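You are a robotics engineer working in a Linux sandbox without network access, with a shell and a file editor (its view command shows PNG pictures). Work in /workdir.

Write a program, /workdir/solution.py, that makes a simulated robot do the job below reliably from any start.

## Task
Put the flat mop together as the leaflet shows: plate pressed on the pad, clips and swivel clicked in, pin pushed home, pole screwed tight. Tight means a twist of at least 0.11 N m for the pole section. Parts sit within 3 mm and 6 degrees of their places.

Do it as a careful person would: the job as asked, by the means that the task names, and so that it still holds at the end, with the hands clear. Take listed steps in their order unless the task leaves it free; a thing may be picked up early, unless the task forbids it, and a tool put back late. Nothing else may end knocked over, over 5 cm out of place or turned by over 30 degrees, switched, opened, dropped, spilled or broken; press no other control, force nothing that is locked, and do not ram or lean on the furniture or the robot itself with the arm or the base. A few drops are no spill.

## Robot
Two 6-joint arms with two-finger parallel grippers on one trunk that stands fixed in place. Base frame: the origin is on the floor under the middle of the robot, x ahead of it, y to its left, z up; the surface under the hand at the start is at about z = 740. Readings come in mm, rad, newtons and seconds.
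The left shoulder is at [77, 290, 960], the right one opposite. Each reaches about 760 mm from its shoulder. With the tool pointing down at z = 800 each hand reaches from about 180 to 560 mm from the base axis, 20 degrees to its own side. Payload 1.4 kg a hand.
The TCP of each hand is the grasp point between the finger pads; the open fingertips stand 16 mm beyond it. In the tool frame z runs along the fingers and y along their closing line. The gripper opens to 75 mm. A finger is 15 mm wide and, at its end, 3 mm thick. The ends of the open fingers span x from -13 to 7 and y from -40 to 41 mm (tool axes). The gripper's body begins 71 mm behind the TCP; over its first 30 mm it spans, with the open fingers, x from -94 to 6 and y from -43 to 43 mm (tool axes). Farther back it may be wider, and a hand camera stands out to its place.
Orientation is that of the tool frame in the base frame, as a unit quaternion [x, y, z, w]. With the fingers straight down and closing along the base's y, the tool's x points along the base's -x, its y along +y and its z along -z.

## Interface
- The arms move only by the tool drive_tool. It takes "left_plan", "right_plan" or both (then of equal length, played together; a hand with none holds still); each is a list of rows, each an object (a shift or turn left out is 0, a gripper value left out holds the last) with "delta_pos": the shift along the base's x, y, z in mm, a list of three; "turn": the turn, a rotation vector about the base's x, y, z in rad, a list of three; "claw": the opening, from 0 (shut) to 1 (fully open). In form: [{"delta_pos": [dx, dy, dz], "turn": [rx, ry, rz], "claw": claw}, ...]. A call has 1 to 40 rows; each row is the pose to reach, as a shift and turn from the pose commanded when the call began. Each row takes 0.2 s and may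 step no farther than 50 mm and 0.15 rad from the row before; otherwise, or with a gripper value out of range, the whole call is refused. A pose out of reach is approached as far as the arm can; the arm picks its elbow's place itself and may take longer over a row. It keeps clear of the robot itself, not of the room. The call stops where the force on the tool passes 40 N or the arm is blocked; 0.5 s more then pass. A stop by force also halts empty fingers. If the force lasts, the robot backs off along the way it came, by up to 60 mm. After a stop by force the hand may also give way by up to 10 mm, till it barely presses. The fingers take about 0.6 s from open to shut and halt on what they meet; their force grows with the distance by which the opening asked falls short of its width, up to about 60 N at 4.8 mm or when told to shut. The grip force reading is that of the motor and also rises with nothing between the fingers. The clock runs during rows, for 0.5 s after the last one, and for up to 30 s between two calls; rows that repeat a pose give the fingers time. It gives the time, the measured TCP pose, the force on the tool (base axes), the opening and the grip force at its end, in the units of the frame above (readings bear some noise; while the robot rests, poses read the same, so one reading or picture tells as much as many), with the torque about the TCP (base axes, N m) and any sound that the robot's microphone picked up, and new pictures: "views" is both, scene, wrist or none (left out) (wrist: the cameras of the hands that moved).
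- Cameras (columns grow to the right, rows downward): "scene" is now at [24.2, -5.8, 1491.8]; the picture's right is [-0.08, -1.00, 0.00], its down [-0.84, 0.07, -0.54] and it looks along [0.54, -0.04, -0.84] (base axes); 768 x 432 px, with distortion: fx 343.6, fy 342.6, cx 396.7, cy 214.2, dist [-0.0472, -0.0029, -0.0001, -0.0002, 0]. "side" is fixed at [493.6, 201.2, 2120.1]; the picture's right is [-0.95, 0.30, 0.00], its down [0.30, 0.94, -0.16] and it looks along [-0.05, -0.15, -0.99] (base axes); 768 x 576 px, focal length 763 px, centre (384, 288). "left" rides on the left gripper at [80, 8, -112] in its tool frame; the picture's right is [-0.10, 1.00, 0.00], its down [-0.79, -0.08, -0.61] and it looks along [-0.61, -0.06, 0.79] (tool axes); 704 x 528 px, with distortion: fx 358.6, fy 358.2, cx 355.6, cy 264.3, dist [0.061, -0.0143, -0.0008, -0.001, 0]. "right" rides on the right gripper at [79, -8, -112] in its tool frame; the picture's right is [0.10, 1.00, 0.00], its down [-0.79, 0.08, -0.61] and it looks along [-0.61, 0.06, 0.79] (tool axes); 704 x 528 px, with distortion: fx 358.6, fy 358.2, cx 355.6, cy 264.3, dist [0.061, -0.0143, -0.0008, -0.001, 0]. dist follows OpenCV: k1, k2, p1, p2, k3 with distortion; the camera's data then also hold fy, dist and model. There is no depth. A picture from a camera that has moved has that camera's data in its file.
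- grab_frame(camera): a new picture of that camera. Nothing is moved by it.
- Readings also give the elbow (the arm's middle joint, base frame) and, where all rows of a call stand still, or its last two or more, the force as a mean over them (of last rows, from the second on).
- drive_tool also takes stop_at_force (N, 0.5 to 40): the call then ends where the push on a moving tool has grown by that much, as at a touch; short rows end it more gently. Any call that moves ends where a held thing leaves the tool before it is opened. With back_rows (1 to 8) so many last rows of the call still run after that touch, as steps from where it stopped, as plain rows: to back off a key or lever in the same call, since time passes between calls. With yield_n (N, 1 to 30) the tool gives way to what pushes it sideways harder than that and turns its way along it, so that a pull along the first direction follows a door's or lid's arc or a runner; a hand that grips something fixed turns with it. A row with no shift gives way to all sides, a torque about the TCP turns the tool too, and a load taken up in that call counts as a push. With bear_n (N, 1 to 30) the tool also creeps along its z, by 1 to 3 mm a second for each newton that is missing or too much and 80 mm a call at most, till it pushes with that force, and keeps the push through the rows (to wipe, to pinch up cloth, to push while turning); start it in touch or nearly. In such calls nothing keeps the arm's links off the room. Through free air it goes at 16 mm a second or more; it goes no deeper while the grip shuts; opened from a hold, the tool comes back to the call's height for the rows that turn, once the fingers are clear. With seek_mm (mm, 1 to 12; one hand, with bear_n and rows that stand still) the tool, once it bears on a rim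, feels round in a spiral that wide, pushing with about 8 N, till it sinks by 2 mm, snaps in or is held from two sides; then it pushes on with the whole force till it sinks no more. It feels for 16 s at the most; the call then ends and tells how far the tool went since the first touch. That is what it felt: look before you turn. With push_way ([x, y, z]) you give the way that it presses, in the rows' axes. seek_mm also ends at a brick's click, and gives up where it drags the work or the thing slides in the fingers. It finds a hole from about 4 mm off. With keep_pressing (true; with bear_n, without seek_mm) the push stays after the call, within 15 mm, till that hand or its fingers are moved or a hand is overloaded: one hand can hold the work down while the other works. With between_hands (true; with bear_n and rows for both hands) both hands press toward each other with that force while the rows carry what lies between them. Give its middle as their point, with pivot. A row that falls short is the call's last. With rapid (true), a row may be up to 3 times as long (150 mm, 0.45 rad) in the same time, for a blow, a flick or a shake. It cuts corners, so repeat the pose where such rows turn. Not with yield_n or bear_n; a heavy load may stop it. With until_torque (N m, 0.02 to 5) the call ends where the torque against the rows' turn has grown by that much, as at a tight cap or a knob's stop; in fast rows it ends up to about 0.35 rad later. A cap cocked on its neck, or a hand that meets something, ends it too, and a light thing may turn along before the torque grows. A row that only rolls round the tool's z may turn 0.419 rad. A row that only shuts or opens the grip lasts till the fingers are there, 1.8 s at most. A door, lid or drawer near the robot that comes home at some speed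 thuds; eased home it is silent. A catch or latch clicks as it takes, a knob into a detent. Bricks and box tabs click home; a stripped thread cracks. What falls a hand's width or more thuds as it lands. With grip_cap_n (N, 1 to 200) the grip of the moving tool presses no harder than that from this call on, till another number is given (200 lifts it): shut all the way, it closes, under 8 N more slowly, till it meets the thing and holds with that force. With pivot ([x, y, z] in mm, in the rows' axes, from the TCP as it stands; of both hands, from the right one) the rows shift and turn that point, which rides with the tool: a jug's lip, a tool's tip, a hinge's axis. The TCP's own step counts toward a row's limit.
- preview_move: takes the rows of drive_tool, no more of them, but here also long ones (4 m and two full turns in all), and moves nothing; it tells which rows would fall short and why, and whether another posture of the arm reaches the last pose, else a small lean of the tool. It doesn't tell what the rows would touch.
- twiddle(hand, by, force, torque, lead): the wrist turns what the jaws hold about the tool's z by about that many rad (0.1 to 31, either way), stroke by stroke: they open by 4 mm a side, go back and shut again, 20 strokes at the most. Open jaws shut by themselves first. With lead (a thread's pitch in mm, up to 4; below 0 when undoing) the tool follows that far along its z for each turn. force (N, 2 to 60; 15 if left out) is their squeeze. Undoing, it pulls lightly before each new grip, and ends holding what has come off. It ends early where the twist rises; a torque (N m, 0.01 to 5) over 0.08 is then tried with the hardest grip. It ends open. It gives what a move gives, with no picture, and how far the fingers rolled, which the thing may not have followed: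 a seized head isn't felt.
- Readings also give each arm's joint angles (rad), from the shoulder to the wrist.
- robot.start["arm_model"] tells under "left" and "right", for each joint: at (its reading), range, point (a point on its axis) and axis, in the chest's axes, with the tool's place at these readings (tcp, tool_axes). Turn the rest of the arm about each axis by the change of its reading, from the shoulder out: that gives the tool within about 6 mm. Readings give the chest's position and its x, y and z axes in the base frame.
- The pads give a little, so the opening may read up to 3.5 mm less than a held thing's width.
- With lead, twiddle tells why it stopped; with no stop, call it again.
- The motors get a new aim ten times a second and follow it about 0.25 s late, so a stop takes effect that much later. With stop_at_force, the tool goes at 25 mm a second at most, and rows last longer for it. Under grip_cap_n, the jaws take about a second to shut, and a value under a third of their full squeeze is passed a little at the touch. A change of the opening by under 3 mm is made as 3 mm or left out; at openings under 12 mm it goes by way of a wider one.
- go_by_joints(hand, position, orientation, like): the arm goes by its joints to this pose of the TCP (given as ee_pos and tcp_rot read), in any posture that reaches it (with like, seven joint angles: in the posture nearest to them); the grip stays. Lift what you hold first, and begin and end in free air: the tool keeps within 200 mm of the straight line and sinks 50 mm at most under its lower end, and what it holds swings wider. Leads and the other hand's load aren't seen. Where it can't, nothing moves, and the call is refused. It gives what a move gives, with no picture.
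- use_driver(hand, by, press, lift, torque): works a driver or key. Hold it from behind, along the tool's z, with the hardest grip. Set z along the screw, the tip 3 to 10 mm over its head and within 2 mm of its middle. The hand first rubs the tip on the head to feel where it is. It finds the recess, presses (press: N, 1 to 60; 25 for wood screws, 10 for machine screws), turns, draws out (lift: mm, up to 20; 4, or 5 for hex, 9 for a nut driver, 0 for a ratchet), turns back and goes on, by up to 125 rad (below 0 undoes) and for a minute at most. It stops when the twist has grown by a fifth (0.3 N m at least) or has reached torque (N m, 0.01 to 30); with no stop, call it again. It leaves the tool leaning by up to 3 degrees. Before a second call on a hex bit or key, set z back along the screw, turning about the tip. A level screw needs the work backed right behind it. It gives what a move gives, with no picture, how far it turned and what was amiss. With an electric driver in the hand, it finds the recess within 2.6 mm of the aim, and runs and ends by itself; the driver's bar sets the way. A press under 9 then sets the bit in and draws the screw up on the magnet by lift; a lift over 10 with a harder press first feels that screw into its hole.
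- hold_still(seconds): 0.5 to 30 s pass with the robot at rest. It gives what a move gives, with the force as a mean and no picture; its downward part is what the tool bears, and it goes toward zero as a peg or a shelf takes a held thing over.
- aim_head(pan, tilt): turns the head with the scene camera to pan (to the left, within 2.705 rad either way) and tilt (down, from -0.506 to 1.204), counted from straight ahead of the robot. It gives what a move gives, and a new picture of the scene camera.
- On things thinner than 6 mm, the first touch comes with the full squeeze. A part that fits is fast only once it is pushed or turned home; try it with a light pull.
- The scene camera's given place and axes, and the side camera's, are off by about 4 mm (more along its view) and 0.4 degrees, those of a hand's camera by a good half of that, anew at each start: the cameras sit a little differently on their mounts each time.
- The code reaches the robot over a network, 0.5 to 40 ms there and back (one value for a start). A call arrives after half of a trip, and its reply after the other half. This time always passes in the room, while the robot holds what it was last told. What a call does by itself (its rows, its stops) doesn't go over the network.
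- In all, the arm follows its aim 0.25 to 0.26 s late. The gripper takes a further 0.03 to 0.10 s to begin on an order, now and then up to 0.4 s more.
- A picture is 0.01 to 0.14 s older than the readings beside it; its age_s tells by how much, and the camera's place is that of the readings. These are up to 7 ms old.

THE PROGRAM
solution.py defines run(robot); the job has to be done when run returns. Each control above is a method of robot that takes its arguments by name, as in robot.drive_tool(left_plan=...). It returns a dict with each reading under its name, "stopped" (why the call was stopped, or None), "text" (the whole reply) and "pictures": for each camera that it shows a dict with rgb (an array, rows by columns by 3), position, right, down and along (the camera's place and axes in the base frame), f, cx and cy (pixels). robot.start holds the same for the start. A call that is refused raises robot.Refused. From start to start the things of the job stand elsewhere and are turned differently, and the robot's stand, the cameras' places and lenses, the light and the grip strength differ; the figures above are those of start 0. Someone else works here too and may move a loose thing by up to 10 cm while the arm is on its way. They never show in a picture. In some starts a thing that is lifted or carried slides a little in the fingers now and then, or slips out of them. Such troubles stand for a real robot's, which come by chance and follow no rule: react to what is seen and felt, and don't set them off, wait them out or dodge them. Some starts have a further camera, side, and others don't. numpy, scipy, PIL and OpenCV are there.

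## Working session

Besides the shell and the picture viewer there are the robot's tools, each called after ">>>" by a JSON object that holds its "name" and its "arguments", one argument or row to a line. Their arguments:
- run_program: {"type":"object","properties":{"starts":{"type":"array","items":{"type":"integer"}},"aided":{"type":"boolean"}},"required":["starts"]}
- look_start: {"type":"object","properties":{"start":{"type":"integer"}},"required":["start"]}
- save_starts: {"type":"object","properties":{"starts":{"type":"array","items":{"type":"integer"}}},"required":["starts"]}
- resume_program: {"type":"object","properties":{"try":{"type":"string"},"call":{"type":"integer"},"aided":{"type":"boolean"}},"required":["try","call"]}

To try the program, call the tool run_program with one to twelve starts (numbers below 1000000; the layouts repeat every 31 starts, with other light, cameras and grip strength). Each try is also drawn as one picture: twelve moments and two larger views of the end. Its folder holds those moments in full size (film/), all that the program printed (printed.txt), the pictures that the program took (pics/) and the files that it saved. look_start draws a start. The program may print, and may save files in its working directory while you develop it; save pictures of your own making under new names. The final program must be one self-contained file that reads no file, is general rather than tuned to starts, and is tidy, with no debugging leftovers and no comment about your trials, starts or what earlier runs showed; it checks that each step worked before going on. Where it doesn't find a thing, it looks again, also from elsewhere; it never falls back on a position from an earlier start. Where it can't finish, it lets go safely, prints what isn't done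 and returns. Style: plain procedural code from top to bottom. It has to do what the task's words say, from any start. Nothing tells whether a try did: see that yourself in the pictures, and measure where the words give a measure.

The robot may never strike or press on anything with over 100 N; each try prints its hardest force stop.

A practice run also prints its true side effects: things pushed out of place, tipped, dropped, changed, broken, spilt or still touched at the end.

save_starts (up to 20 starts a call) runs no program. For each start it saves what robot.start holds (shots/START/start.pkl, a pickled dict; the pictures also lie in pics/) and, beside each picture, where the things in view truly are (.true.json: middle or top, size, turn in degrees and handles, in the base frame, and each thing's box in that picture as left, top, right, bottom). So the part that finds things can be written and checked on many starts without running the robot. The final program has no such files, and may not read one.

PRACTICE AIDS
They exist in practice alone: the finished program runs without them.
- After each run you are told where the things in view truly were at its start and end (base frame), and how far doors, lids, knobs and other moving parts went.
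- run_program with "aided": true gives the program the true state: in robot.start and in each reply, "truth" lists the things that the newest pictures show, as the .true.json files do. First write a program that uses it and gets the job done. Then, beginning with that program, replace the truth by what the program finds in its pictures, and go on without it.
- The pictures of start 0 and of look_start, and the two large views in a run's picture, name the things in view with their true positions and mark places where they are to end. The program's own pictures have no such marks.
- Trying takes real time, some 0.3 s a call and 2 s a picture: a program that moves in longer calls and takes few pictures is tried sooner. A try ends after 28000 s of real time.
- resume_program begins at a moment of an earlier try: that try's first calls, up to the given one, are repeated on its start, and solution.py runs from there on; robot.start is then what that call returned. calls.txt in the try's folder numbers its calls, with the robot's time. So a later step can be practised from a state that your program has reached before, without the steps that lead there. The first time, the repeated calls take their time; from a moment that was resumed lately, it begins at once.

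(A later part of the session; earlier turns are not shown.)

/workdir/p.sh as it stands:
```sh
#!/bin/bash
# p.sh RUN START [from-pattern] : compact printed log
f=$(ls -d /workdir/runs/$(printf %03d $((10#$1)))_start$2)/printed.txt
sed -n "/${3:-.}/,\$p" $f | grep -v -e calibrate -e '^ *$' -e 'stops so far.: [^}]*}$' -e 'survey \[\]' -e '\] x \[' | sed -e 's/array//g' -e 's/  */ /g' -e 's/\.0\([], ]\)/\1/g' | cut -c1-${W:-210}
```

```bash
cd /workdir; cat src/g_find.py src/e_robot.py
```

```text
# ---------------------------------------------------------------- close looks and calibration
# Every close look at the resting plate refines the arms' calibration (a Kalman filter whose last three
# states are the plate's shift and turn on the table).

JOINT_NOISE = np.radians([0.2, 0.15, 0.15, 0.25, 0.2, 0.2])


def mop_pieces(*without):
    return [(FORMS["plate"], np.eye(4))] + [(form_of(name), seat) for name, seat in S["seat"].items() if name not in ("pad", *without)]


def plate_may_have_moved(mm=30.0, degrees=10.0):
    S["P"][28:, 28:] += np.diag([mm, mm, math.radians(degrees)]) ** 2


def plate_height():
    return TABLE + (PAD_TOP if "pad" in S["seat"] else 0)


def plate_error(hand, seen, x):
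    """The twist from where the plate should lie to where a camera's sight of it puts it, and its slope in the states."""
    def error(x):
        lying = nudged(level(S["at"]["plate"], plate_height()), np.r_[x[28:30], 0, 0, 0, x[30]])
        return twist(tool_at(hand, S["q"][hand], x) @ S["mount"][hand] @ seen, lying)

    at = error(x)
    return at, np.array([error(x + 1e-5 * step) - at for step in np.eye(len(x))]).T / 1e-5


def arm_noise(hand, point):
    J = jacobian(hand, S["q"][hand])
    J[:3] -= skew(point - tool(hand)[:3, 3]) @ J[3:]
    return J @ np.diag(JOINT_NOISE ** 2) @ J.T + np.linalg.inv(belief(0.5, 0.1))


def sight_plate(view):
    """Fit the resting plate in a hand's view and learn from it. Gives the fit, in the frame of the corrected view."""
    hand, expected = view["hand"], S["at"]["plate"]
    H = plate_error(hand, inv(view["T"]) @ expected, S["x"])[1]
    noise = arm_noise(hand, expected[:3, 3])
    cov, best = H @ S["P"] @ H.T + 2 * noise, None
    wide = np.sqrt(np.trace(cov[:3, :3])) > 8
    for attempt in range(8 if wide else 3):
        start = nudged(expected, S["rng"].multivariate_normal(np.zeros(6), cov) * min(attempt, 0.6))
        result = fit([view], [body(mop_pieces(), expected, np.linalg.inv(cov), start)], surroundings("plate", *S["seat"]),
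                     (40, 28, 20, 14, 10, 7, 5, 3, 2, 2) if wide or attempt else (12, 8, 5, 3, 2, 2))[0]
        best = result if best is None or result["score"] > best["score"] else best
        if best["score"] > 0.72:
            break
    if best["score"] < 0.5 or best["count"] < 40:
        return None
    seen, x = inv(view["T"]) @ best["T"], S["x"]
    repeats = sum(np.abs(q - S["q"][hand]).max() < 0.2 for q in S["used"].setdefault(hand, []))
    noise = (noise + 0.4 * np.linalg.inv(best["info"] + belief(100, 30))) * (1 + repeats) ** 2
    for _ in range(3):
        error, H = plate_error(hand, seen, x)
        error = error + H @ (S["x"] - x)
        spread = H @ S["P"] @ H.T + noise
        K = S["P"] @ H.T @ np.linalg.inv(spread)
        x = S["x"] - K @ error
    best["surprise"] = error @ np.linalg.solve(spread, error)
    if best["surprise"] < 40:
        S["used"][hand].append(S["q"][hand])
        put("plate", nudged(level(expected, plate_height()), np.r_[x[28:30], 0, 0, 0, x[30]]))
        S["x"], S["P"] = np.r_[x[:28], 0, 0, 0], S["P"] - K @ H @ S["P"]
        view["T"] = tool(hand) @ S["mount"][hand]
    return dict(best, T=view["T"] @ seen)


def viewpoint(hand, point, name, distance=(190, 260), roll=None, avoid=(), slope=(50, 88), room=22, toward=None):
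    """A clear posture from which a hand's camera sees a point, unlike the sight lines in `avoid`."""
    rng, n = S["rng"], 900
    down, azimuth = np.radians(rng.uniform(*slope, n)), rng.uniform(-math.pi, math.pi, n)
    sight = np.column_stack([np.cos(down) * np.cos(azimuth), np.cos(down) * np.sin(azimuth), -np.sin(down)])
    far = rng.uniform(distance[0], distance[1] + 150, n)
    R = spin(2, azimuth) @ spin(1, down + math.pi / 2) @ spin(2, rng.uniform(-math.pi, math.pi, n)) @ spin(0, -0.22)
    T = pose(R, point - sight * far[:, None]) @ inv(S["mount"][hand])
    q, ok = joints_for(hand, T, 0.12)
    cost = np.maximum(0, far - distance[1]) / 40 + 2 * np.abs(down - math.radians(sum(slope) / 2))
    cost += 0.4 * np.abs(q - S["q"][hand])[:, 3:].sum(1) if roll is None else 3 * np.abs(q[:, 5] - roll)
    if toward is not None:
        cost += 5 * (1 - np.cos(azimuth - math.atan2(toward[1], toward[0])))
    for line in avoid:
        cost += 4 * np.maximum(0, sight @ line - 0.8) / 0.2
    best = np.flatnonzero(ok)[np.argsort(cost[ok])][:120]
    if len(best):
        best = best[clearance(hand, q[best], 75, floor=TABLE + 15, alone=OTHER[hand] not in S["busy"]) > room]
    blockers = [(form, U) for form, U in surroundings(name, "pad", "plate")] + [({"solids": [SHELF]}, np.eye(4))]
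    for k in best:
        eye = point - sight[k] * far[k]
        if not any(crosses(form["solids"], apply(inv(U), eye), apply(inv(U), point)[None], 6, 0.8)[0] for form, U in blockers):
            return q[k], sight[k]
    return None, None


def align_camera(hand, views):
    """Correct where a hand's camera sits, by how it sees the open fingers."""
    fits = [fit_one(dict(view, T=S["mount"][hand], free=np.ones_like(view["free"])), finger_edges(hand), np.eye(4),
                    belief(2.2, 0.25), reaches=(14, 14, 10, 7, 5, 3, 2, 2)) for view in views]
    best = max(fits, key=lambda result: result["score"])
    if best["score"] > 0.55:
        S["mount"][hand] = inv(best["T"]) @ S["mount"][hand]


def calibrate(hand):
    """Look at the plate from three postures to learn how this arm differs from its readings."""
    learnt, lines, shots = 0, [], []
    for roll in (-1.2, 0.0, 1.2, -0.6, 0.6):
        q, line = viewpoint(hand, S["at"]["plate"][:3, 3], "plate", (240, 320), roll, lines, (40, 85), 40)
        if q is not None and learnt < 3:
            travel(hand, q, 75.0)
            lines.append(line)
            shots.append(hand_view(hand))
            if len(shots) == 1:
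                mount = S["mount"][hand]
            S["mount"][hand] = mount
            align_camera(hand, shots)
            shots[-1]["T"] = tool(hand) @ S["mount"][hand]
            result = spot_plate(shots[-1])
            learnt += result is not None
            note(hand, 'calibrate', result and (round(result['score'], 2), round(result['surprise'], 1)))
    if learnt < 2:
        raise Trouble(f"the {hand} camera doesn't find the plate")


def plate_lies_flat():
    return abs(S["at"]["plate"][2, 3] - plate_height()) < 4 and S["at"]["plate"][2, 2] > math.cos(0.03)


def leaning_plate(view, T):
    """Fit the plate where it lies on other things."""
    prior = belief((10, 10, 8), (6, 3, 4), T[:3, :3])
    starts = [T] + [nudged(T, S["rng"].multivariate_normal(np.zeros(6), 0.5 * np.linalg.inv(prior))) for _ in range(5)]
    best = max((fit([view], [body(mop_pieces(), T, prior, start)], surroundings("plate", *S["seat"]), (20, 14, 10, 7, 5, 3, 2, 2))[0]
                for start in starts), key=lambda result: result["score"])
    note('leaning plate', round(best['score'], 2), round(best['count']), best['T'][2])
    if best["score"] < 0.55 or best["count"] < 40:
        return None
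    put("plate", best["T"])
    return best


def spot_plate(view):
    """Find the resting plate in a hand's view, also if it has been moved or leans on something."""
    before = S["at"]["plate"]
    result = sight_plate(view) if plate_lies_flat() else leaning_plate(view, before)
    if result is not None and result.get("surprise", 0) < 40:
        return result
    found = result or search(view, "plate", before[:3, 3], 200, apart=S["seat"])
    if not found or found.get("match", 1) < 0.25:
        return None
    T = level(nearest_twin("plate", found["T"], before), plate_height())
    put("plate", T)
    plate_may_have_moved()
    result = sight_plate(view)
    if result is None or result["surprise"] >= 40:
        result = leaning_plate(view, shifted(T, 6 * UP))
    if result is None:
        put("plate", before)
    return result


def spot(view, name):
    """Find a resting thing in a hand's view, first where it was and then round there, and note its place."""
    if name == "plate":
        return spot_plate(view)
    T, result = S["at"][name], None
    if name in S["seen"] or name in ("pad", "holder", "pole"):
        result = fit_one(view, form_of(name), T, belief((5, 5, 2), (1, 1, 5)), surroundings(name), (14, 10, 7, 5, 3, 2, 2))
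    if result is None or result["score"] < 0.62:
        found = search(view, name, apply(T, middle_of(name)), 160, [rest_like(name, T)])
        if found and found["match"] > 0.25 and (result is None or found["score"] > result["score"] + 0.08):
            result = dict(found, T=nearest_twin(name, found["T"], T))
    note('spot', name, result and (round(result['score'], 2), round(result['count']), round(result.get('match', 9), 2), twist(result['T'], T) * (1, 1, 1, 57, 57, 57)))
    if result is None or result["score"] < 0.4 or result["count"] < 15:
        return None
    put(name, result["T"])
    S["seen"].add(name)
    return result


def hands_by_distance(point):
    return sorted(HANDS, key=lambda hand: np.linalg.norm((point - arm_base(hand))[:2]))


def close_view(name, point, distance, slope, lines):
    """A hand's view of a point from another side than the sight lines so far, or None."""
    for hand in hands_by_distance(point):
        q, line = viewpoint(hand, point, name, distance, avoid=lines, slope=slope)
        if q is not None:
            travel(hand, q, 75.0)
            lines.append(line)
            return hand_view(hand)
    return None


def glance(name):
    """Look at a resting thing from close by, from another side if need be. Tells whether it is there."""
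    lines = []
    for _ in range(3):
        view = close_view(name, apply(S["at"][name], middle_of(name)), (190, 240) if name in SMALL_PARTS else (280, 340),
                          (30, 60) if name in ("socket", "pole") else (50, 85), lines)
        if view and spot(view, name):
            return True
    return False


def inspect(name):
    """Make sure how a thing lies. If it isn't where it was, the head looks for it, and then the hands do."""
    for stage in range(4):
        if stage == 1:
            look_round()
        elif stage > 1:
            hunt(name)
        if examine(name) if name in S["upset"] and kind_of(name) in RESTS else glance(name):
            S["upset"].discard(name)
            return
        S["upset"].add(name)
    raise Trouble(f"the {kind_of(name)} can't be found")


def examine(name):
    """Tell from three sides how a thing lies that has fallen or been knocked. Tells whether it is there."""
    point, lines = apply(S["at"][name], middle_of(name)), []
    views = [close_view(name, point, (280, 340) if name == "pole" else (180, 240), slope, lines) for slope in ((55, 80), (32, 52), (32, 52))]
    views = [view for view in views if view]
    masks, best = [own_pixels(view, name) for view in views], None
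    starts = [T for rest in rests_of(name) for view in views[:2] for _, T, _ in candidates(view, name, point, 70, [rest])[:2]]
    for T in starts:
        for lean in (1.5, 14):
            loose = [dict(view, loose=belief(1.5, 0.2)) for view in views]
            result = fit(loose, [body([(form_of(name), np.eye(4))], T, belief((10, 10, 2 + lean / 2), (lean, lean, 12)))],
                         surroundings(name), (20, 14, 10, 7, 5, 3, 2, 2))[0]
            cover = np.mean([overlap(view, name, result["T"], *mask) for view, mask in zip(loose, masks)])
            result.update(cover=cover, merit=result["score"] + 1.5 * cover - 0.06 * (lean > 2))
            best = result if best is None or result["merit"] > best["merit"] else best
    note('examine', name, len(views), best and (round(best['score'], 2), round(best['cover'], 2), best['T'][2, :3], apply(best['T'], middle_of(name))), truly(kind_of(name)))
    if best is None or best["score"] < (0.3 if best["cover"] > 0.3 else 0.55):
        return False
    put(name, best["T"])
    S["seen"].add(name)
    return True


def hunt(name):
    """Search the table with the hands' cameras for a thing that the head's camera doesn't find."""
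    overview, near = S["overview"], S["at"][name][:3, 3] if name in S["at"] else None
    grid = np.array([(x, y, TABLE + 25) for x in range(160, 721, 20) for y in range(-600, 601, 20)], float)
    grid = grid[table_margin(grid) > 0]
    uv = np.clip(project(overview, grid).round().astype(int), 0, np.array(overview["free"].shape[::-1]) - 1)
    hidden = (silhouette(overview, TALL, 3) | (overview["free"] == 0))[uv[:, 1], uv[:, 0]]
    chance = 0.02 + hidden * (grid[:, 0] < 660) + (0 if near is None else 4 * np.exp(-(np.linalg.norm(grid - near, axis=1) / 120) ** 2))
    chance *= gaps(grid[:, None], np.zeros(1), obstacles((name,)), 45.0) > 0
    covered = np.linalg.norm(grid[:, None] - grid, axis=2) < 110
    for _ in range(20):
        point = grid[(covered @ chance).argmax()]
        chance *= np.where(np.linalg.norm(grid - point, axis=1) < 110, 0.05, 1)
        hand = hands_by_distance(point)[0]
        q, _ = viewpoint(hand, point, name, (280, 340), slope=(45, 88))
        if q is not None:
            travel(hand, q, 75.0)
            found = search(hand_view(hand), name, apart=S["seat"] if name == "plate" else ())
            note('hunt', name, point, found and (round(found['match'], 2), round(found['score'], 2)))
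            if found and found["match"] > 0.4 and found["score"] > 0.35:
                put(name, found["T"])
                return
    raise Trouble(f"the {kind_of(name)} can't be found")


def look_round():
    """Park both arms and find the loose things anew with the head's camera; what it doesn't see well keeps its place."""
    for hand in HANDS:
        park(hand)
    before = dict(S["at"])
    names = [name for name in THINGS if name not in S["seat"] and (name != "plate" or not S["seat"] or name in S["upset"])]
    matches = survey(head_view(), names)
    note('look round', {name: round(matches.get(name, 0), 2) for name in names}, S['upset'])
    for name in (name for name in names if name in before):
        T = S["at"].get(name)
        moved = T is not None and np.linalg.norm(apply(T, middle_of(name)) - apply(before[name], middle_of(name))) > 16
        if T is None or not (name in S["upset"] or (moved and matches[name] > 0.5)):
            put(name, before[name])
        elif name == "plate":
            put(name, level(nearest_twin(name, T, before[name]), plate_height()))
            plate_may_have_moved(10, 2)
        elif rest_like(name, before[name]) is not rest_like(name, T):
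            S["upset"].add(name)
    S["seen"].clear()


SMALL_PARTS = ("socket", "pin", "fork", "clip1", "clip2")
PARTS = ("plate", "pad", "pole", "socket", "pin", "fork", "clip1", "clip2")
THINGS = ("leaflet", "plate", "pad", "holder", "pole", "socket", "pin", "fork", "clip1", "clip2")


# ---------------------------------------------------------------- moving the arms
# The arms are commanded by joint angles, which are turned into rows of the nominal tool pose.


def call(control, **arguments):
    try:
        reply = getattr(S["robot"], control)(**arguments)
    except S["robot"].Refused as refusal:
        raise Trouble(f"a move was refused ({refusal})") from None
    take_readings(reply)
    return reply


def read_pose(reply, hand):
    return pose(Rotation.from_quat(reply[hand + "_tcp_rot"]).as_matrix(), reply[hand + "_ee_pos"])


def take_readings(reply):
    for hand in HANDS:
        if hand + "_ee_pos" in reply:
            S["read"][hand] = read_pose(reply, hand)
            S["q"][hand] = (np.delete(reply[hand + "_joint angles"], 2) + nominal_joints(hand, S["read"][hand])[0]) / 2
            S["opening"][hand] = reply[hand + "_opening"]
            S["force"][hand] = np.array(reply[hand + "_contact_force"])
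            S["torque"][hand] = np.array(reply[hand + "_wrist_torque"])
            if S["load"][hand]:
                put(S["load"][hand][0], tool(hand) @ S["load"][hand][1])
    S["sounds"] += [str(reply["heard"])] if reply.get("heard") else []


def put(name, T):
    """Note where a thing is; what sits on the plate goes with it."""
    S["at"][name] = T
    if name == "plate":
        for part, seat in S["seat"].items():
            S["at"][part] = T @ seat


def holder_of(name):
    return next((hand for hand in HANDS if S["load"][hand] and S["load"][hand][0] == name), None)


def tool(hand):
    return tool_at(hand, S["q"][hand])


def send(plans, **options):
    """Play joint rows {hand: (rows, opening)}. The fingers move during the last rows; an opening of None holds the grip."""
    length = max(len(rows) for rows, _ in plans.values())
    for first in range(0, length, 40):
        arguments, ends = {}, {}
        for hand, (rows, opening) in plans.items():
            part = np.asarray(rows)[np.minimum(np.arange(first, min(first + 40, length)), len(rows) - 1)]
            steps = [twist(T, S["aim"][hand]) for T in chain(hand, part)[4]]
            grip = {} if opening is None else {"claw": float(np.clip(opening / 75, 0, 1))}
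            arguments[hand + "_plan"] = [{"delta_pos": d[:3].tolist(), "turn": d[3:].tolist(), **(grip if k >= length - 7 else {})}
                                         for k, d in enumerate(steps, first)]
            ends[hand] = part[-1]
        if len(S["busy"]) > 1 and any("would fall short" in key for key in call("preview_move", **arguments)):
            raise Trouble("the arms would be in each other's way")
        reply = call("drive_tool", **arguments, **options)
        short = [str(value) for key, value in reply.items() if "out of reach" in key]
        for hand in plans:
            S["cmd"][hand] = S["q"][hand] if reply["stopped"] or short else ends[hand]
            S["aim"][hand] = chain(hand, S["cmd"][hand])[4]
        if reply["stopped"] or short:
            S["adrift"].update(plans)
            raise Trouble(reply["stopped"] or short[0])


def timed(hand, path, speed):
    """Rows that follow a joint path from the present command at `speed` mm a row, easing in and out."""
    path = np.vstack([S["cmd"][hand], path])
    path = np.vstack([between(a, b, 0.02) for a, b in zip(path, path[1:])])
    T = chain(hand, path)[4]
    turn = np.arccos(np.clip((np.einsum("nij,nij->n", T[1:, :3, :3], T[:-1, :3, :3]) - 1) / 2, -1, 1))
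    cost = np.maximum(np.linalg.norm(np.diff(T[:, :3, 3], axis=0), axis=1) / speed, turn / min(0.14, speed / 250))
    length = np.r_[0, np.cumsum(np.maximum(cost, np.abs(np.diff(path, axis=0)).max(1) / 0.16) + 1e-9)]
    n = math.ceil(length[-1] + 1.5)
    pace = np.minimum(1, 0.4 * np.minimum(np.arange(1, n + 1), np.arange(n, 0, -1)))
    if pace.sum() < length[-1]:
        pace = np.insert(pace, n // 2, 1.0)
    at = np.cumsum(pace) * length[-1] / pace.sum()
    return np.column_stack([np.interp(at, length, path[:, j]) for j in range(6)])


def follow(hand, path, speed=40.0, opening=None, rest=0):
    rows = timed(hand, path, speed)
    send({hand: (np.vstack([rows] + [rows[-1]] * rest), opening)})


WEIGHTS = {"plate": 2.0, "pole": 0.8}
PARK = np.array([-1.5, -0.25, 1.5, 1.25, math.pi / 2, 0.0])
RUN_UP = 18.0


def parked(hand):
    return np.abs(S["q"][hand] - PARK).max() < 0.1


def park(hand):
    """Take an arm out to its side. If one of its moves was cut short, its command is set afresh there."""
    S["busy"].discard(hand)
    if not parked(hand):
        follow(hand, route(hand, PARK, S["opening"][hand]), 42.0)
    if hand in S["adrift"]:
        S["adrift"].discard(hand)
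        note('adrift', np.degrees(S['q'][hand] - PARK))
        T = chain(hand, PARK)[4]
        call("go_by_joints", hand=hand, position=T[:3, 3].tolist(), orientation=Rotation.from_matrix(T[:3, :3]).as_quat().tolist(),
             like=np.insert(PARK, 2, 0.0).tolist())
        S["cmd"][hand], S["aim"][hand] = PARK, T
        note('afresh', np.degrees(S['q'][hand] - PARK))


def travel(hand, goal, opening=None):
    """Go to a posture by a clear way; the other arm makes room first, unless it has work there."""
    if OTHER[hand] not in S["busy"]:
        park(OTHER[hand])
    path = route(hand, goal, max(S["opening"][hand], opening or 0))
    follow(hand, led(hand, path), 28.0 if S["load"][hand] else 42.0, opening, rest=1)
    if np.linalg.norm(tool(hand)[:3, 3] - tool_at(hand, goal)[:3, 3]) > 25:
        raise Trouble(f"the {hand} arm didn't get to its place")


def give(hand, q, force, moment=(0, 0, 0)):
    """How far the joints' command has to lead for the tool to push (N) and twist (N m) like this."""
    return jacobian(hand, q).T @ np.r_[np.asarray(force) / 1000, moment] / STIFFNESS


def sag(hand, q):
    return give(hand, q, UP * WEIGHTS.get(S["load"][hand][0], 0.0)) if S["load"][hand] else np.zeros(6)


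def led(hand, path):
    """Commands that make the joints follow a path in spite of their friction and the load."""
    lift, last, rows = sag(hand, path[-1]), S["q"][hand], []
    lag = np.clip(S["cmd"][hand] - last - lift, -1.4 * FRICTION, 1.4 * FRICTION)
    for q in path:
        moving = np.abs(q - last) > 0.007
        lag, last = np.where(moving, 0.85 * np.sign(q - last) * FRICTION, lag), np.where(moving, q, last)
        rows.append(q + lift + lag)
    return np.array(rows)


def posture(hand, T):
    q, ok = joints_for(hand, T, 0.0)
    if not ok:
        raise Trouble(f"out of the {hand} arm's reach")
    return q


def miss(hand, T):
    return np.linalg.norm(twist(T, tool(hand)) * (1, 1, 0.6, 40, 40, 40))


def slide(hand, T, speed=10.0, opening=None, free=True):
    """Move the tool along a straight line."""
    path = straight(hand, tool(hand), T, speed)
    if path is None:
        raise Trouble(f"no straight way for the {hand} arm")
    if len(path) > 2:
        path = np.insert(path, -1, 0.3 * path[-2] + 0.7 * path[-1], axis=0)
    send({hand: (led(hand, path[1:]), opening)})
    if free and miss(hand, T) > 14:
        raise Trouble(f"something is in the {hand} hand's way")


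def come_in(hand, T, way, beyond=0.0, bias=0.0, start=-RUN_UP):
    """Draw back from a pose and run up to it in one even stroke, so that every joint arrives sliding.

    Gives what the joints lack at the end; that is the bias for the next stroke.
    """
    z = np.r_[start, np.arange(start, beyond - 0.5, 2.0), beyond, beyond][:, None]
    q, ok = joints_for(hand, shifted(T, z * way), 0.0)
    if not ok.all():
        raise Trouble(f"out of the {hand} arm's reach")
    slope = (posture(hand, T) - posture(hand, shifted(T, -6 * way))) / 6
    wind_up = np.maximum(0, 1.8 * FRICTION - 12 * np.abs(slope)) * np.clip((z + 6) / 12, -1, 0)
    rows = q + sag(hand, q[-1]) + bias + np.sign(slope) * (FRICTION * np.clip((z + 15) / 3, -1, 1) + wind_up)
    send({hand: (np.vstack([timed(hand, rows[:1], 9.0), rows[1:]]), None)})
    if not beyond and miss(hand, T) > 14:
        raise Trouble(f"something is in the {hand} hand's way")
    return q[-1] - S["q"][hand]


def set_grip(hand, opening, **options):
    send({hand: (np.array([S["cmd"][hand]] * 3), opening)}, **options)


def leaning(hand, T, force, moment=(0, 0, 0)):
    """The command that asks for a pose and, on top of it, a push (N) and a twist (N m) at the tool's point."""
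    q = posture(hand, T)
    lead = give(hand, q, force, moment)
    d = twist(*chain(hand, np.array([q + lead, q]))[4])
    lead /= max(1, np.linalg.norm(d[:3]) / MOST_LEAD[0], np.linalg.norm(d[3:]) / MOST_LEAD[1])
    return np.clip(q + sag(hand, q) + lead + np.clip(lead, -FRICTION, FRICTION), Q_LOW + 0.005, Q_HIGH - 0.005)


def press(*pushes, ramp=4.0):
    """Build up pushes (hand, pose, force, twist) slowly and hold them. Tells whether the arms could."""
    try:
        plans = {}
        for hand, *push in pushes:
            goal = leaning(hand, *push)
            d = twist(*chain(hand, np.array([goal, S["cmd"][hand]]))[4])
            count = math.ceil(max(1, np.linalg.norm(d[:3]) / (2 * ramp), np.linalg.norm(d[3:]) / (0.015 * ramp)))
            plans[hand] = np.vstack([np.linspace(S["cmd"][hand], goal, count + 1)[1:], goal, goal]), None
        send(plans)
    except Trouble as trouble:
        note('press failed', trouble)
        return False
    return True


def clear_the_view():
    """Raise both hands above everything and swing the arms out to the sides."""
    for stage in ("up", "out"):
        plans = {}
        for hand in HANDS:
            T = tool(hand)
            if stage == "up":
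                out = unit((T[:3, 3] - arm_base(hand)) * (1, 1, 0))
                goal = turned(shifted(T, UP * (1085 - T[2, 3])), np.cross(out, UP) * 0.6, T[:3, 3] * (1, 1, 0) + 1085 * UP)
                d = twist(goal, T)
                path = joints_for(hand, np.array([nudged(T, d * np.r_[[k] * 3, [k ** 1.5] * 3]) for k in np.linspace(0.1, 1, 10)]))[0]
                path = np.clip(path, Q_LOW + 0.02, Q_HIGH - 0.02)
            else:
                path = [np.r_[S["q"][hand][0], PARK[1:]], PARK]
            plans[hand] = (timed(hand, path, 40.0), 75.0)
        send(plans)


def begin(robot):
    degree = math.radians(1)
    mean = np.r_[0, 0, 0, np.array([0, -0.3, 0, 0.35, 0.3, 0, 0, 0, 0.03, 0.02, 0.7]) * degree]
    spread = np.diag(np.r_[1, 1, 1, np.array([0.2, 0.3, 0.6, 0.5, 0.5, 2.5, 2.5, 2, 0.03, 0.06, 0.2]) * degree] ** 2)
    shared = np.diag(np.r_[10, 10, 1.5, np.zeros(11)] ** 2)
    S.clear()
    S.update(robot=robot, sounds=[], rng=np.random.default_rng(0), table=(pose(None, (450, 0, TABLE)), np.array([200.0, 450.0])),
             x=np.r_[mean, mean, 0, 0, 0], P=block_diag(np.block([[spread + shared, shared], [shared, spread + shared]]), np.eye(3)),
             **{key: {} for key in ("at", "seat", "read", "q", "opening", "force", "torque", "gain", "mount", "used", "width")},
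             **{key: set() for key in ("seen", "upset", "busy", "adrift", "done")}, load=dict.fromkeys(HANDS))
    take_readings(robot.start)
    S["aim"], S["cmd"] = dict(S["read"]), dict(S["q"])
    for hand in HANDS:
        S["mount"][hand] = inv(S["read"][hand]) @ camera_pose(robot.start["pictures"][hand])
```

```bash
cd /workdir; cat dev.py src/x_log.py src/m1.py res.py s1.py t32.py; python3 tab.py | head -40
```

```text
import sys,pickle,glob
for f in ('a_kin','b_shapes','b_parts','c_plan','d_vision','e_robot','f_see','g_find','h_grasp','x_dog','x_log'):
    exec(open(f'/workdir/src/{f}.py').read())
from lg import pic,crop
from mont import mont
exec(open('/workdir/viz.py').read())
def load(run,start=None):
    d=glob.glob(f'/workdir/runs/{int(run):03d}_start{"*" if start is None else start}')[0]
    return pickle.load(open(d+'/log.pkl','rb'))
def restore(e):
    S.clear(); S.update(pickle.loads(pickle.dumps(e['S']))); take_readings(e)
def view_of(L,i,cam=None):
    e=L[i]; restore(e); cam=cam or list(e['pictures'])[0]
    v=make_view(pic(e,cam))
    if cam!='scene': v=dict(v,T=tool(cam)@S['mount'][cam],hand=cam)
    hide_robot(v,cam); v=balance(v,cam)
    return dict(v,reach=5) if cam=='scene' else v
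def note(*a): print(*a)
def rectify(v,T,z,x0,x1,y0,y1,s=4,grid=10):
    xs,ys=np.meshgrid(np.arange(x0,x1,1/s),np.arange(y1,y0,-1/s))
    uv=project(v,apply(T,np.column_stack([xs.ravel(),ys.ravel(),np.full(xs.size,z)]))).reshape(*xs.shape,2).astype(np.float32)
    im=np.clip(cv2.remap(v['rgb'],uv,None,cv2.INTER_CUBIC)[:,:,::-1]*1.2,0,255).astype(np.uint8).copy()
    for x in np.arange(math.ceil(x0/grid)*grid,x1,grid):
        for y in np.arange(math.ceil(y0/grid)*grid,y1,grid): cv2.circle(im,(round((x-x0)*s),round((y1-y)*s)),1,(0,0,255),-1)
    return im
def show(L,i,names,s=2,size=(230,200),label=None,after=True):
    v=view_of(L,i); at=L[i+1]['S']['at'] if after and i+1<len(L) else S['at']
    c=project(v,apply(at[names[0]],middle_of(names[0]))[None])[0]
    c=np.clip(c,np.array(size)/2,np.array(v['free'].shape[::-1])-np.array(size)/2)
    return draw(v,[(form_of(n),at[n]) for n in names],s,c,size,label or str(i))


# ---- development logging
import pickle
LOG = []
np.set_printoptions(precision=2, suppress=True, linewidth=170)


class Spy:
    def __init__(self, robot):
        self.robot = robot; self.start = robot.start; self.Refused = robot.Refused
        self.keep('start', {}, robot.start); LOG[0]['offset'] = globals().get('OFFSET', 0)

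    def keep(self, name, kw, r):
        e = {k: v for k, v in r.items() if k not in ('pictures', 'text')}
        e['pictures'] = {c: dict(p, rgb=cv2.imencode('.jpg', p['rgb'][:, :, ::-1], [cv2.IMWRITE_JPEG_QUALITY, 97, cv2.IMWRITE_JPEG_SAMPLING_FACTOR, cv2.IMWRITE_JPEG_SAMPLING_FACTOR_444])[1]) for c, p in r.get('pictures', {}).items()}
        e['call'] = name; e['kw'] = kw
        e['S'] = pickle.loads(pickle.dumps({k: v for k, v in S.items() if k not in ('robot', 'views', 'overview')}))
        LOG.append(e)

    def __getattr__(self, name):
        def f(**kw):
            _DOG['in_call'] = True
            try: r = getattr(self.robot, name)(**kw)
            finally: _DOG.update(in_call=False, t=time.time())
            self.keep(name, kw, r)
            extra = {k: v for k, v in r.items() if k not in self.start and k not in ('stopped', 'text', 'taken', 'pictures', 'truth') and 'allow a turn' not in k and 'mean force' not in k and 'stops so far' not in k and 'stopped in' not in k and 'is in reach' not in k}
            if extra or r.get('stopped'): note('REPLY', name, r.get('stopped'), extra)
            return r
        return f


np.set_printoptions(legacy='1.25')


def note(*a):
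    t = [e['time'] for e in LOG if 'time' in e]
    print(f'[{len(LOG) - 1 + LOG[0]["offset"]} t={t[-1]:.0f}]', *a, flush=True)


def finish():
    print(' ' * 2600)
    _DOG['done'] = True
    print('real time', round(time.time() - _DOG['t0']), 'cpu', round(time.process_time()), 'calls', len(LOG), 'pictures', sum(len(e['pictures']) for e in LOG))
    pickle.dump(LOG, open('log.pkl', 'wb'))


def truth_things(r):
    names = {'mop pad': 'pad', 'mop plate': 'plate', 'pole socket': 'socket', 'hinge pin': 'pin', 'end clip': 'clip', 'swivel fork': 'fork', 'pole section': 'pole', 'mop parts holder': 'holder', 'mop leaflet': 'leaflet'}
    out = {}
    for t in r['truth']:
        n = names[t['name']]; R = spin(2, math.radians(t['yaw']))
        mid = {'pin': (0, 5.5, 0)}.get(n, (0, 0, t['size'][2] / 2))
        if n == 'fork' and t['tilt'] > 45: R = R @ spin(0, math.pi / 2)
        if n == 'clip': n += '2' if 'clip1' in out else '1'
        out[n] = pose(R, np.array(t['centre']) - R @ mid)
    return out


def truly(*names):
    r = [e for e in LOG if e.get('truth')]
    return ' '.join(f"<{t['name'].split()[-1]} {t['centre']} {t['yaw']} {t['tilt']}>" for t in r[-1]['truth'] if any(n in t['name'] for n in names)) if r else ''


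def D(d):
    return np.asarray(d) * (1, 1, 1, 57.3, 57.3, 57.3)


def resume_state(robot):
    import base64, zlib
    S.clear(); S.update(pickle.loads(zlib.decompress(base64.b64decode(STATE)))); S.setdefault('upset', set()); S['robot'] = robot; take_readings(robot.start)


_run = run


def run(robot):
    start_dog(); robot = Spy(robot)
    try:
        _run(robot)
    finally:
        finish()
import sys,pickle,glob,base64,zlib,subprocess
run,start,call,main=sys.argv[1:5]
L=pickle.load(open(glob.glob(f'/workdir/runs/{int(run):03d}_start{start}')[0]+'/log.pkl','rb'))
off=L[0].get('offset',0)
st=L[int(call)-off+1]['S']
subprocess.run(['./b.sh',main])
s=open('solution.py').read()
open('solution.py','w').write(s+f'\nSTATE = {base64.b64encode(zlib.compress(pickle.dumps(st)))!r}\nOFFSET = {call}\n')
import sys
exec(open('dev.py').read())
run,start=sys.argv[1:3]; L=load(run,start); off=L[0].get('offset',0)
ims=[]
for c in sys.argv[3:]:
    c=int(c); i=c-off if c>=0 else len(L)+c
    while not L[i]['pictures']: i-=1
    cam=list(L[i]['pictures'])[0]
    im=pic(L[i],cam)['rgb'][:,:,::-1].copy(); im=cv2.resize(im,(528,396),interpolation=cv2.INTER_AREA)
    cv2.putText(im,f'{i+off} {cam}',(5,18),0,0.6,(0,0,255),2); ims.append(im)
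while len(ims)%2 and len(ims)>1: ims.append(ims[0]*0)
cv2.imwrite('v/a.png',np.vstack([np.hstack(ims[k:k+2]) for k in range(0,len(ims),2)]))
exec(open('dev.py').read())
L=load(35,13)
for i in (34,38,69):
    restore(L[i+1]); v=view_of(L,i)
    r=fit([dict(v,loose=belief(4,0.6))],[body([(FORMS['pad'],np.eye(4))],S['at']['pad'],belief(0.1,0.01)),body([(FORMS['plate'],np.eye(4))],S['at']['plate'],belief(3,1))],[],(16,12,9,7,5,3,2,2))
    print(i,r[0]['score'],r[1]['score'],S['gain'])
    for name,p in (('field',(150,40,9)),('field2',(-150,40,9)),('f3',(155,0,9)),('f4',(-155,0,9)),('border',(170,0,9)),('b2',(-170,0,9))):
        u=project(v,apply(S['at']['pad'],np.array([p],float)))[0].round().astype(int)
        if 3<u[0]<700 and 3<u[1]<524:
            c=v['rgb'][u[1]-2:u[1]+3,u[0]-2:u[0]+3].mean((0,1)); print('   ',name,c.round(),round(float(tint(c)),3),end='')
    print()
 0 clip(396,226) clip(539,362) pin(327,-330) pad(515,-30,y-90) plate(352,-10,y-82) pole(508,-353) SOCK(485,-92,791,t0) fork(476,206) 
 1 clip(269,143) clip(501,179) pin(233,-350) pad(452,-125,y-95) plate(252,-83,y-85) pole(325,-470) SOCK(311,-317,782,t0) fork(353,156) 
 2 clip(303,447) clip(559,294) pin(349,-328) pad(504,46,y103) plate(335,-13,y-89) pole(449,-341) SOCK(453,-73,782,t0) fork(436,327) 
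 3 clip(265,194) clip(335,376) pin(524,-323) pad(422,-52,y-99) plate(242,-43,y-97) pole(341,-396) SOCK(438,-520,782,t0) fork(455,202) 
 4 clip(257,358) clip(315,411) pin(219,-156) pad(432,26,y93) plate(265,102,y-92) pole(442,-287) SOCK(292,-196,782,t0) fork(467,267) 
 5 clip(479,292) clip(573,246) pin(633,-11) pad(503,24,y-89) plate(364,4,y-89) pole(510,-315) SOCK(501,37,791,t0) fork(363,303) 
 6 clip(326,300) clip(343,146) pin(295,-503) pad(510,-115,y-98) plate(314,-120,y-84) pole(475,-440) SOCK(464,-161,791,t0) fork(486,183) 
 7 clip(348,302) clip(484,413) pin(350,-240) pad(523,58,y-83) plate(334,76,y-90) pole(499,-265) SOCK(617,-258,782,t0) fork(462,308) 
 8 clip(408,342) clip(444,261) pin(484,-367) pad(646,-30,y104) plate(443,-7,y-77) pole(609,-401) SOCK(393,-232,782,t0) fork(594,200) 
 9 clip(326,311) clip(430,413) pin(292,-197) pad(522,16,y106) plate(304,90,y-86) pole(530,-352) SOCK(432,-22,782,t0) fork(575,314) 
10 clip(306,364) clip(380,285) pin(278,-290) pad(534,151,y-91) plate(352,-35,y86) pole(561,-235) SOCK(623,-247,782,t0) fork(504,410) 
11 clip(271,63) clip(528,52) pin(398,-549) pad(394,-91,y-90) plate(243,-152,y-92) pole(429,-450) SOCK(352,-86,791,t0) fork(397,213) 
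12 clip(348,321) clip(497,478) pin(327,-307) pad(452,75,y-95) plate(289,-3,y-87) pole(510,-300) SOCK(346,-9,763,t66) fork(459,321) 
13 clip(257,278) clip(443,195) pin(314,-385) pad(401,-52,y-90) plate(245,-15,y78) pole(442,-468) SOCK(337,-328,782,t0) fork(401,316) 
14 clip(184,-76) clip(339,324) pin(541,-473) pad(419,-19,y-98) plate(266,-88,y-88) pole(389,-356) SOCK(303,-349,782,t0) fork(256,138) 
15 clip(367,319) clip(630,106) pin(316,-485) pad(476,-134,y-94) plate(326,-98,y-91) pole(477,-453) SOCK(545,-496,782,t0) fork(387,184) 
16 clip(470,317) clip(568,335) pin(519,-392) pad(516,50,y91) plate(373,33,y-85) pole(494,-304) SOCK(602,-177,782,t0) fork(462,447) 
17 clip(408,92) clip(509,234) pin(403,-373) pad(538,-150,y78) plate(340,-124,y-90) pole(591,-480) SOCK(568,-244,791,t0) fork(489,124) 
18 clip(389,372) clip(556,155) pin(199,-183) pad(447,-55,y-91) plate(259,154,y81) pole(498,-380) SOCK(233,-343,782,t0) fork(394,174) 
19 clip(263,431) clip(534,0) pin(320,-246) pad(418,35,y-91) plate(283,-30,y-93) pole(489,-354) SOCK(439,29,791,t0) fork(423,343) 
20 clip(523,94) clip(698,159) pin(409,-426) pad(489,-146,y-84) plate(340,-106,y-91) pole(603,-469) SOCK(443,-493,782,t0) fork(593,102) 
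21 clip(304,349) clip(449,140) pin(313,-362) pad(478,-74,y-91) plate(324,5,y-87) pole(525,-404) SOCK(397,-360,782,t0) fork(553,162) 
22 clip(388,227) clip(481,342) pin(379,-284) pad(586,-11,y-91) plate(412,-39,y-83) pole(661,-393) SOCK(422,-359,782,t0) fork(517,254) 
23 clip(300,336) clip(352,238) pin(254,-94) pad(415,20,y-90) plate(219,121,y-86) pole(412,-296) SOCK(512,-67,782,t0) fork(393,343) 
24 clip(308,422) clip(434,292) pin(352,-261) pad(486,38,y73) plate(295,-40,y92) pole(482,-313) SOCK(521,57,791,t0) fork(584,307) 
25 clip(462,348) clip(555,290) pin(461,-210) pad(534,64,y-85) plate(359,179,y-87) pole(569,-315) SOCK(462,-283,782,t0) fork(677,419) 
26 clip(252,204) clip(340,308) pin(292,-342) pad(415,-30,y-90) plate(263,-109,y-84) pole(464,-388) SOCK(372,-81,791,t0) fork(566,-69) 
27 clip(333,390) clip(415,393) pin(462,-218) pad(552,-5,y-86) plate(334,150,y87) pole(620,-350) SOCK(353,-254,782,t0) fork(501,370) 
28 clip(264,373) clip(448,228) pin(556,-331) pad(419,-40,y-88) plate(275,24,y-85) pole(327,-355) SOCK(415,-455,782,t0) fork(460,350) 
29 clip(270,205) clip(393,367) pin(507,-401) pad(511,93,y-87) plate(373,97,y-92) pole(441,-285) SOCK(238,-189,782,t0) fork(509,326) 
30 clip(254,516) clip(382,343) pin(376,-196) pad(427,101,y89) plate(261,31,y-84) pole(515,-278) SOCK(189,-199,782,t0) fork(240,352) 
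```

```bash
cd /workdir; for s in 13 7 12 1; do echo "== $s"; W=230 ./p.sh 35 $s | sed -n '/STEP plate/,/STEP mop laid/p' | grep -E 'pad |lifted|TROUBLE|went on|insert|REPLY' | head -28; done
```

```text
== 13
[19 t=45] spot pad (0.98, 247, 9, ([ 0.57, -5.64, 0.42, -0.37, 0.08, -0.45]))
[34 t=69] pad 0.85 0.63 96 [ 0.38 -4.42 28.55 0.44 -0.61 0.15] <pad [401, -52, 744] -90 0> <plate [400, -54, 792] 90 0>
[38 t=73] pad 0.86 0.29 42 [ 0.27 -1.12 11.7 0.18 0.06 -0.24] <pad [401, -52, 744] -90 0> <plate [400, -51, 775] 90 0>
[38 t=73] TROUBLE the pad isn't where it was seen
[54 t=106] spot pad (0.97, 210, 9, ([ 1.16, -1.98, -2.29, -0.13, 0.07, 0.41]))
[69 t=127] pad 0.78 0.33 49 [-1.78 -5.1 27.35 0.2 -0.15 0.21] <pad [401, -52, 744] -90 0> <plate [399, -56, 790] 90 0>
[69 t=127] TROUBLE the pad isn't where it was seen
[85 t=160] spot pad (0.99, 198, 9, ([ 0.01, 0.47, 0.49, 0.06, -0.23, -0.05]))
[96 t=176] REPLY drive_tool stopped in row 5 (right hand): the held thing left the tool; the commanded pose is now the measured one {}
[96 t=176] TROUBLE stopped in row 5 (right hand): the held thing left the tool; the commanded pose is now the measured one
[104 t=191] spot pad (0.98, 192, 9, ([ 0.75, 0.79, -0.13, 0.12, -0.13, -0.07]))
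[119 t=213] pad 0.8 0.99 48 [ 1.47 2.39 30.6 0.46 -0.43 0.15] <pad [401, -52, 744] -90 0> <plate [403, -49, 792] 90 0>
[123 t=216] pad 0.79 0.98 37 [ 0.81 -0.96 11.69 0.16 0.34 -0.15] <pad [401, -52, 744] -90 0> <plate [403, -53, 773] 90 0>
[131 t=230] went on [ 0.39 1.25 -0.16]
[131 t=230] insert plate 0 -0.2 1.3 [-0.7 -0.4 2.2]
[134 t=231] lifted 0 0 0.03 1 <pad [400, -53, 767] -90 0> <plate [402, -52, 783] 90 0>
[143 t=241] lifted 0.02 1 0.03 1 <pad [397, -54, 767] -90 1> <plate [399, -53, 783] 90 1>
== 7
[20 t=54] spot pad (0.99, 258, 9, ([ 0.25, -0.17, -1.24, -0.12, 0.41, 0.88]))
[36 t=82] pad 0.91 0.98 143 [-1.62 -2.11 31.12 0.06 -0.52 -0.24] <pad [523, 58, 744] -83 0> <plate [521, 55, 792] -84 0>
[40 t=86] pad 0.9 0.98 140 [ 1.56 0.87 12.71 -0.11 -0.25 0.18] <pad [523, 58, 744] -83 0> <plate [525, 58, 774] -83 1>
[46 t=96] went on [-0.72 0.71 0.2 ]
[46 t=96] insert plate 0 0.2 1 [-2.1 0.8 2.5]
[49 t=97] lifted 0 0 0.01 2 <pad [521, 59, 764] -83 2> <plate [519, 59, 781] -83 2>
[58 t=108] lifted 0 0 0.01 2 <pad [521, 59, 764] -83 1> <plate [519, 60, 780] -83 1>
== 12
[48 t=107] spot pad (0.99, 184, 9, ([ 1.3 , 0.76, 1.03, 0.22, -0.04, -0.69]))
[65 t=148] pad 0.88 0.85 133 [ 0.57 -0.86 31.13 -0.06 -0.42 -0.05] <pad [452, 75, 744] -95 0> <plate [451, 73, 794] -95 0>
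[69 t=151] pad 0.86 0.92 134 [ 0.75 1.52 12.68 -0.19 -0.25 0.08] <pad [452, 75, 744] -95 0> <plate [451, 76, 775] -95 0>
[81 t=173] went on [ 0.91 -0.56 -1.45]
[81 t=173] insert plate 0 -1.4 1.1 [-0.3 0.7 1.4]
[84 t=174] lifted 0.88 133 0 0 <pad [452, 75, 744] -95 0> <plate [451, 74, 786] -95 0>
[93 t=184] lifted 0 0 0 0 <pad [450, 76, 767] -95 1> <plate [450, 75, 783] -95 1>
== 1
[19 t=44] spot pad (0.99, 224, 9, ([ 1.14, -8.04, -0.02, -0.38, 0.38, -1.57]))
[34 t=70] pad 0.82 0.86 128 [-1.06 -0.58 28.4 0.28 -0.78 0.14] <pad [452, -125, 744] -95 0> <plate [451, -125, 789] -95 0>
[38 t=74] pad 0.83 0.89 128 [ 0.39 -0.7 12.35 -0.06 0.17 -0.15] <pad [452, -125, 744] -95 0> <plate [452, -126, 773] -95 1>
[44 t=84] went on [1.94 1.24 0.46]
[44 t=84] insert plate 0 0.5 2.3 [ 0. -0.6 2.8]
[47 t=85] lifted 0.83 122 0 0 <pad [452, -125, 744] -95 0> <plate [453, -125, 786] -95 1>
[56 t=95] lifted 0.86 128 0 0 <pad [452, -125, 744] -95 0> <plate [453, -125, 785] -95 1>
[58 t=95] pad 0.83 0.85 125 [ 0.97 1.02 25.44 -0.2 -0.24 0.08] <pad [452, -125, 744] -95 0> <plate [453, -125, 785] -95 1>
[62 t=99] pad 0.84 0.88 127 [ 0.09 -1.06 12.25 -0.26 0.27 -0.14] <pad [452, -125, 744] -95 0> <plate [452, -126, 773] -95 1>
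[66 t=105] went on [ 0.44 -0.01 6.22]
[66 t=105] insert plate 0 6.2 0.4 [-2.7 -0.4 4.7]
[70 t=109] pad 0.75 0.02 2 [-0.84 1.18 4.44 -0.19 -0.35 -0.43] <pad [450, -125, 748] -95 0> <plate [451, -125, 765] -95 0>
[70 t=109] TROUBLE the pad isn't where it was seen
[86 t=143] spot pad (0, 0, 9, ([0., 0., 0., 0., 0., 0.]))
[88 t=147] spot pad (0, 0, 9, ([0., 0., 0., 0., 0., 0.]))
[90 t=150] spot pad (0, 0, 9, ([0., 0., 0., 0., 0., 0.]))
[94 t=163] spot pad (0, 0, 9, ([0., 0., 0., 0., 0., 0.]))
[96 t=167] spot pad (0, 0, 9, ([0., 0., 0., 0., 0., 0.]))
[98 t=169] spot pad (0, 0, 9, ([0., 0., 0., 0., 0., 0.]))
[100 t=171] hunt pad [ 460. -140. 765.] (0.32, 0.02)
[102 t=173] hunt pad [460. -40. 765.] None
[104 t=176] hunt pad [ 340. -240. 765.] None
[106 t=178] hunt pad [ 540. -280. 765.] None
[108 t=181] hunt pad [240. -80. 765.] None
[111 t=194] hunt pad [200. 120. 765.] None
[114 t=204] hunt pad [ 280. -420. 765.] None
[117 t=213] hunt pad [200. 340. 765.] None
[120 t=220] hunt pad [ 420. -500. 765.] None
```

```bash
cd /workdir; python3 s1.py 35 13 33 34 37 38 ; python3 t32.py
```

```text
34 0.5949759651930228 0.9058313988685038 {'scene': array([1.02, 1.05, 1.09]), 'left': array([1.03, 1.04, 1.07]), 'right': array([1.17, 1.19, 1.28])}
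    field [147. 154. 152.] 0.021    field2 [109. 182. 204.] 0.267    f3 [80. 83. 81.] 0.014    f4 [27. 46. 52.] 0.246    border [ 92. 109. 112.] 0.085    b2 [23. 37. 39.] 0.2
38 0.2735643217902485 0.914232575568461 {'scene': array([1.02, 1.05, 1.09]), 'left': array([1.13, 1.15, 1.18]), 'right': array([1.12, 1.15, 1.24])}
    field [ 63. 109. 118.] 0.265    field2 [105. 176. 195.] 0.265    f3 [52. 78. 82.] 0.192    f4 [28. 40. 42.] 0.162    border [ 77. 101. 108.] 0.145    b2 [31. 44. 46.] 0.158
69 0.32056104505098826 0.8338840206407327 {'scene': array([1.01, 1.05, 1.08]), 'left': array([0.99, 1.  , 1.04]), 'right': array([1.05, 1.07, 1.14])}
    field [111. 118. 117.] 0.026    field2 [102. 171. 194.] 0.274    f3 [57. 60. 59.] 0.017    f4 [23. 34. 37.] 0.179    border [ 80. 106. 114.] 0.146    b2 [24. 34. 37.] 0.169
```

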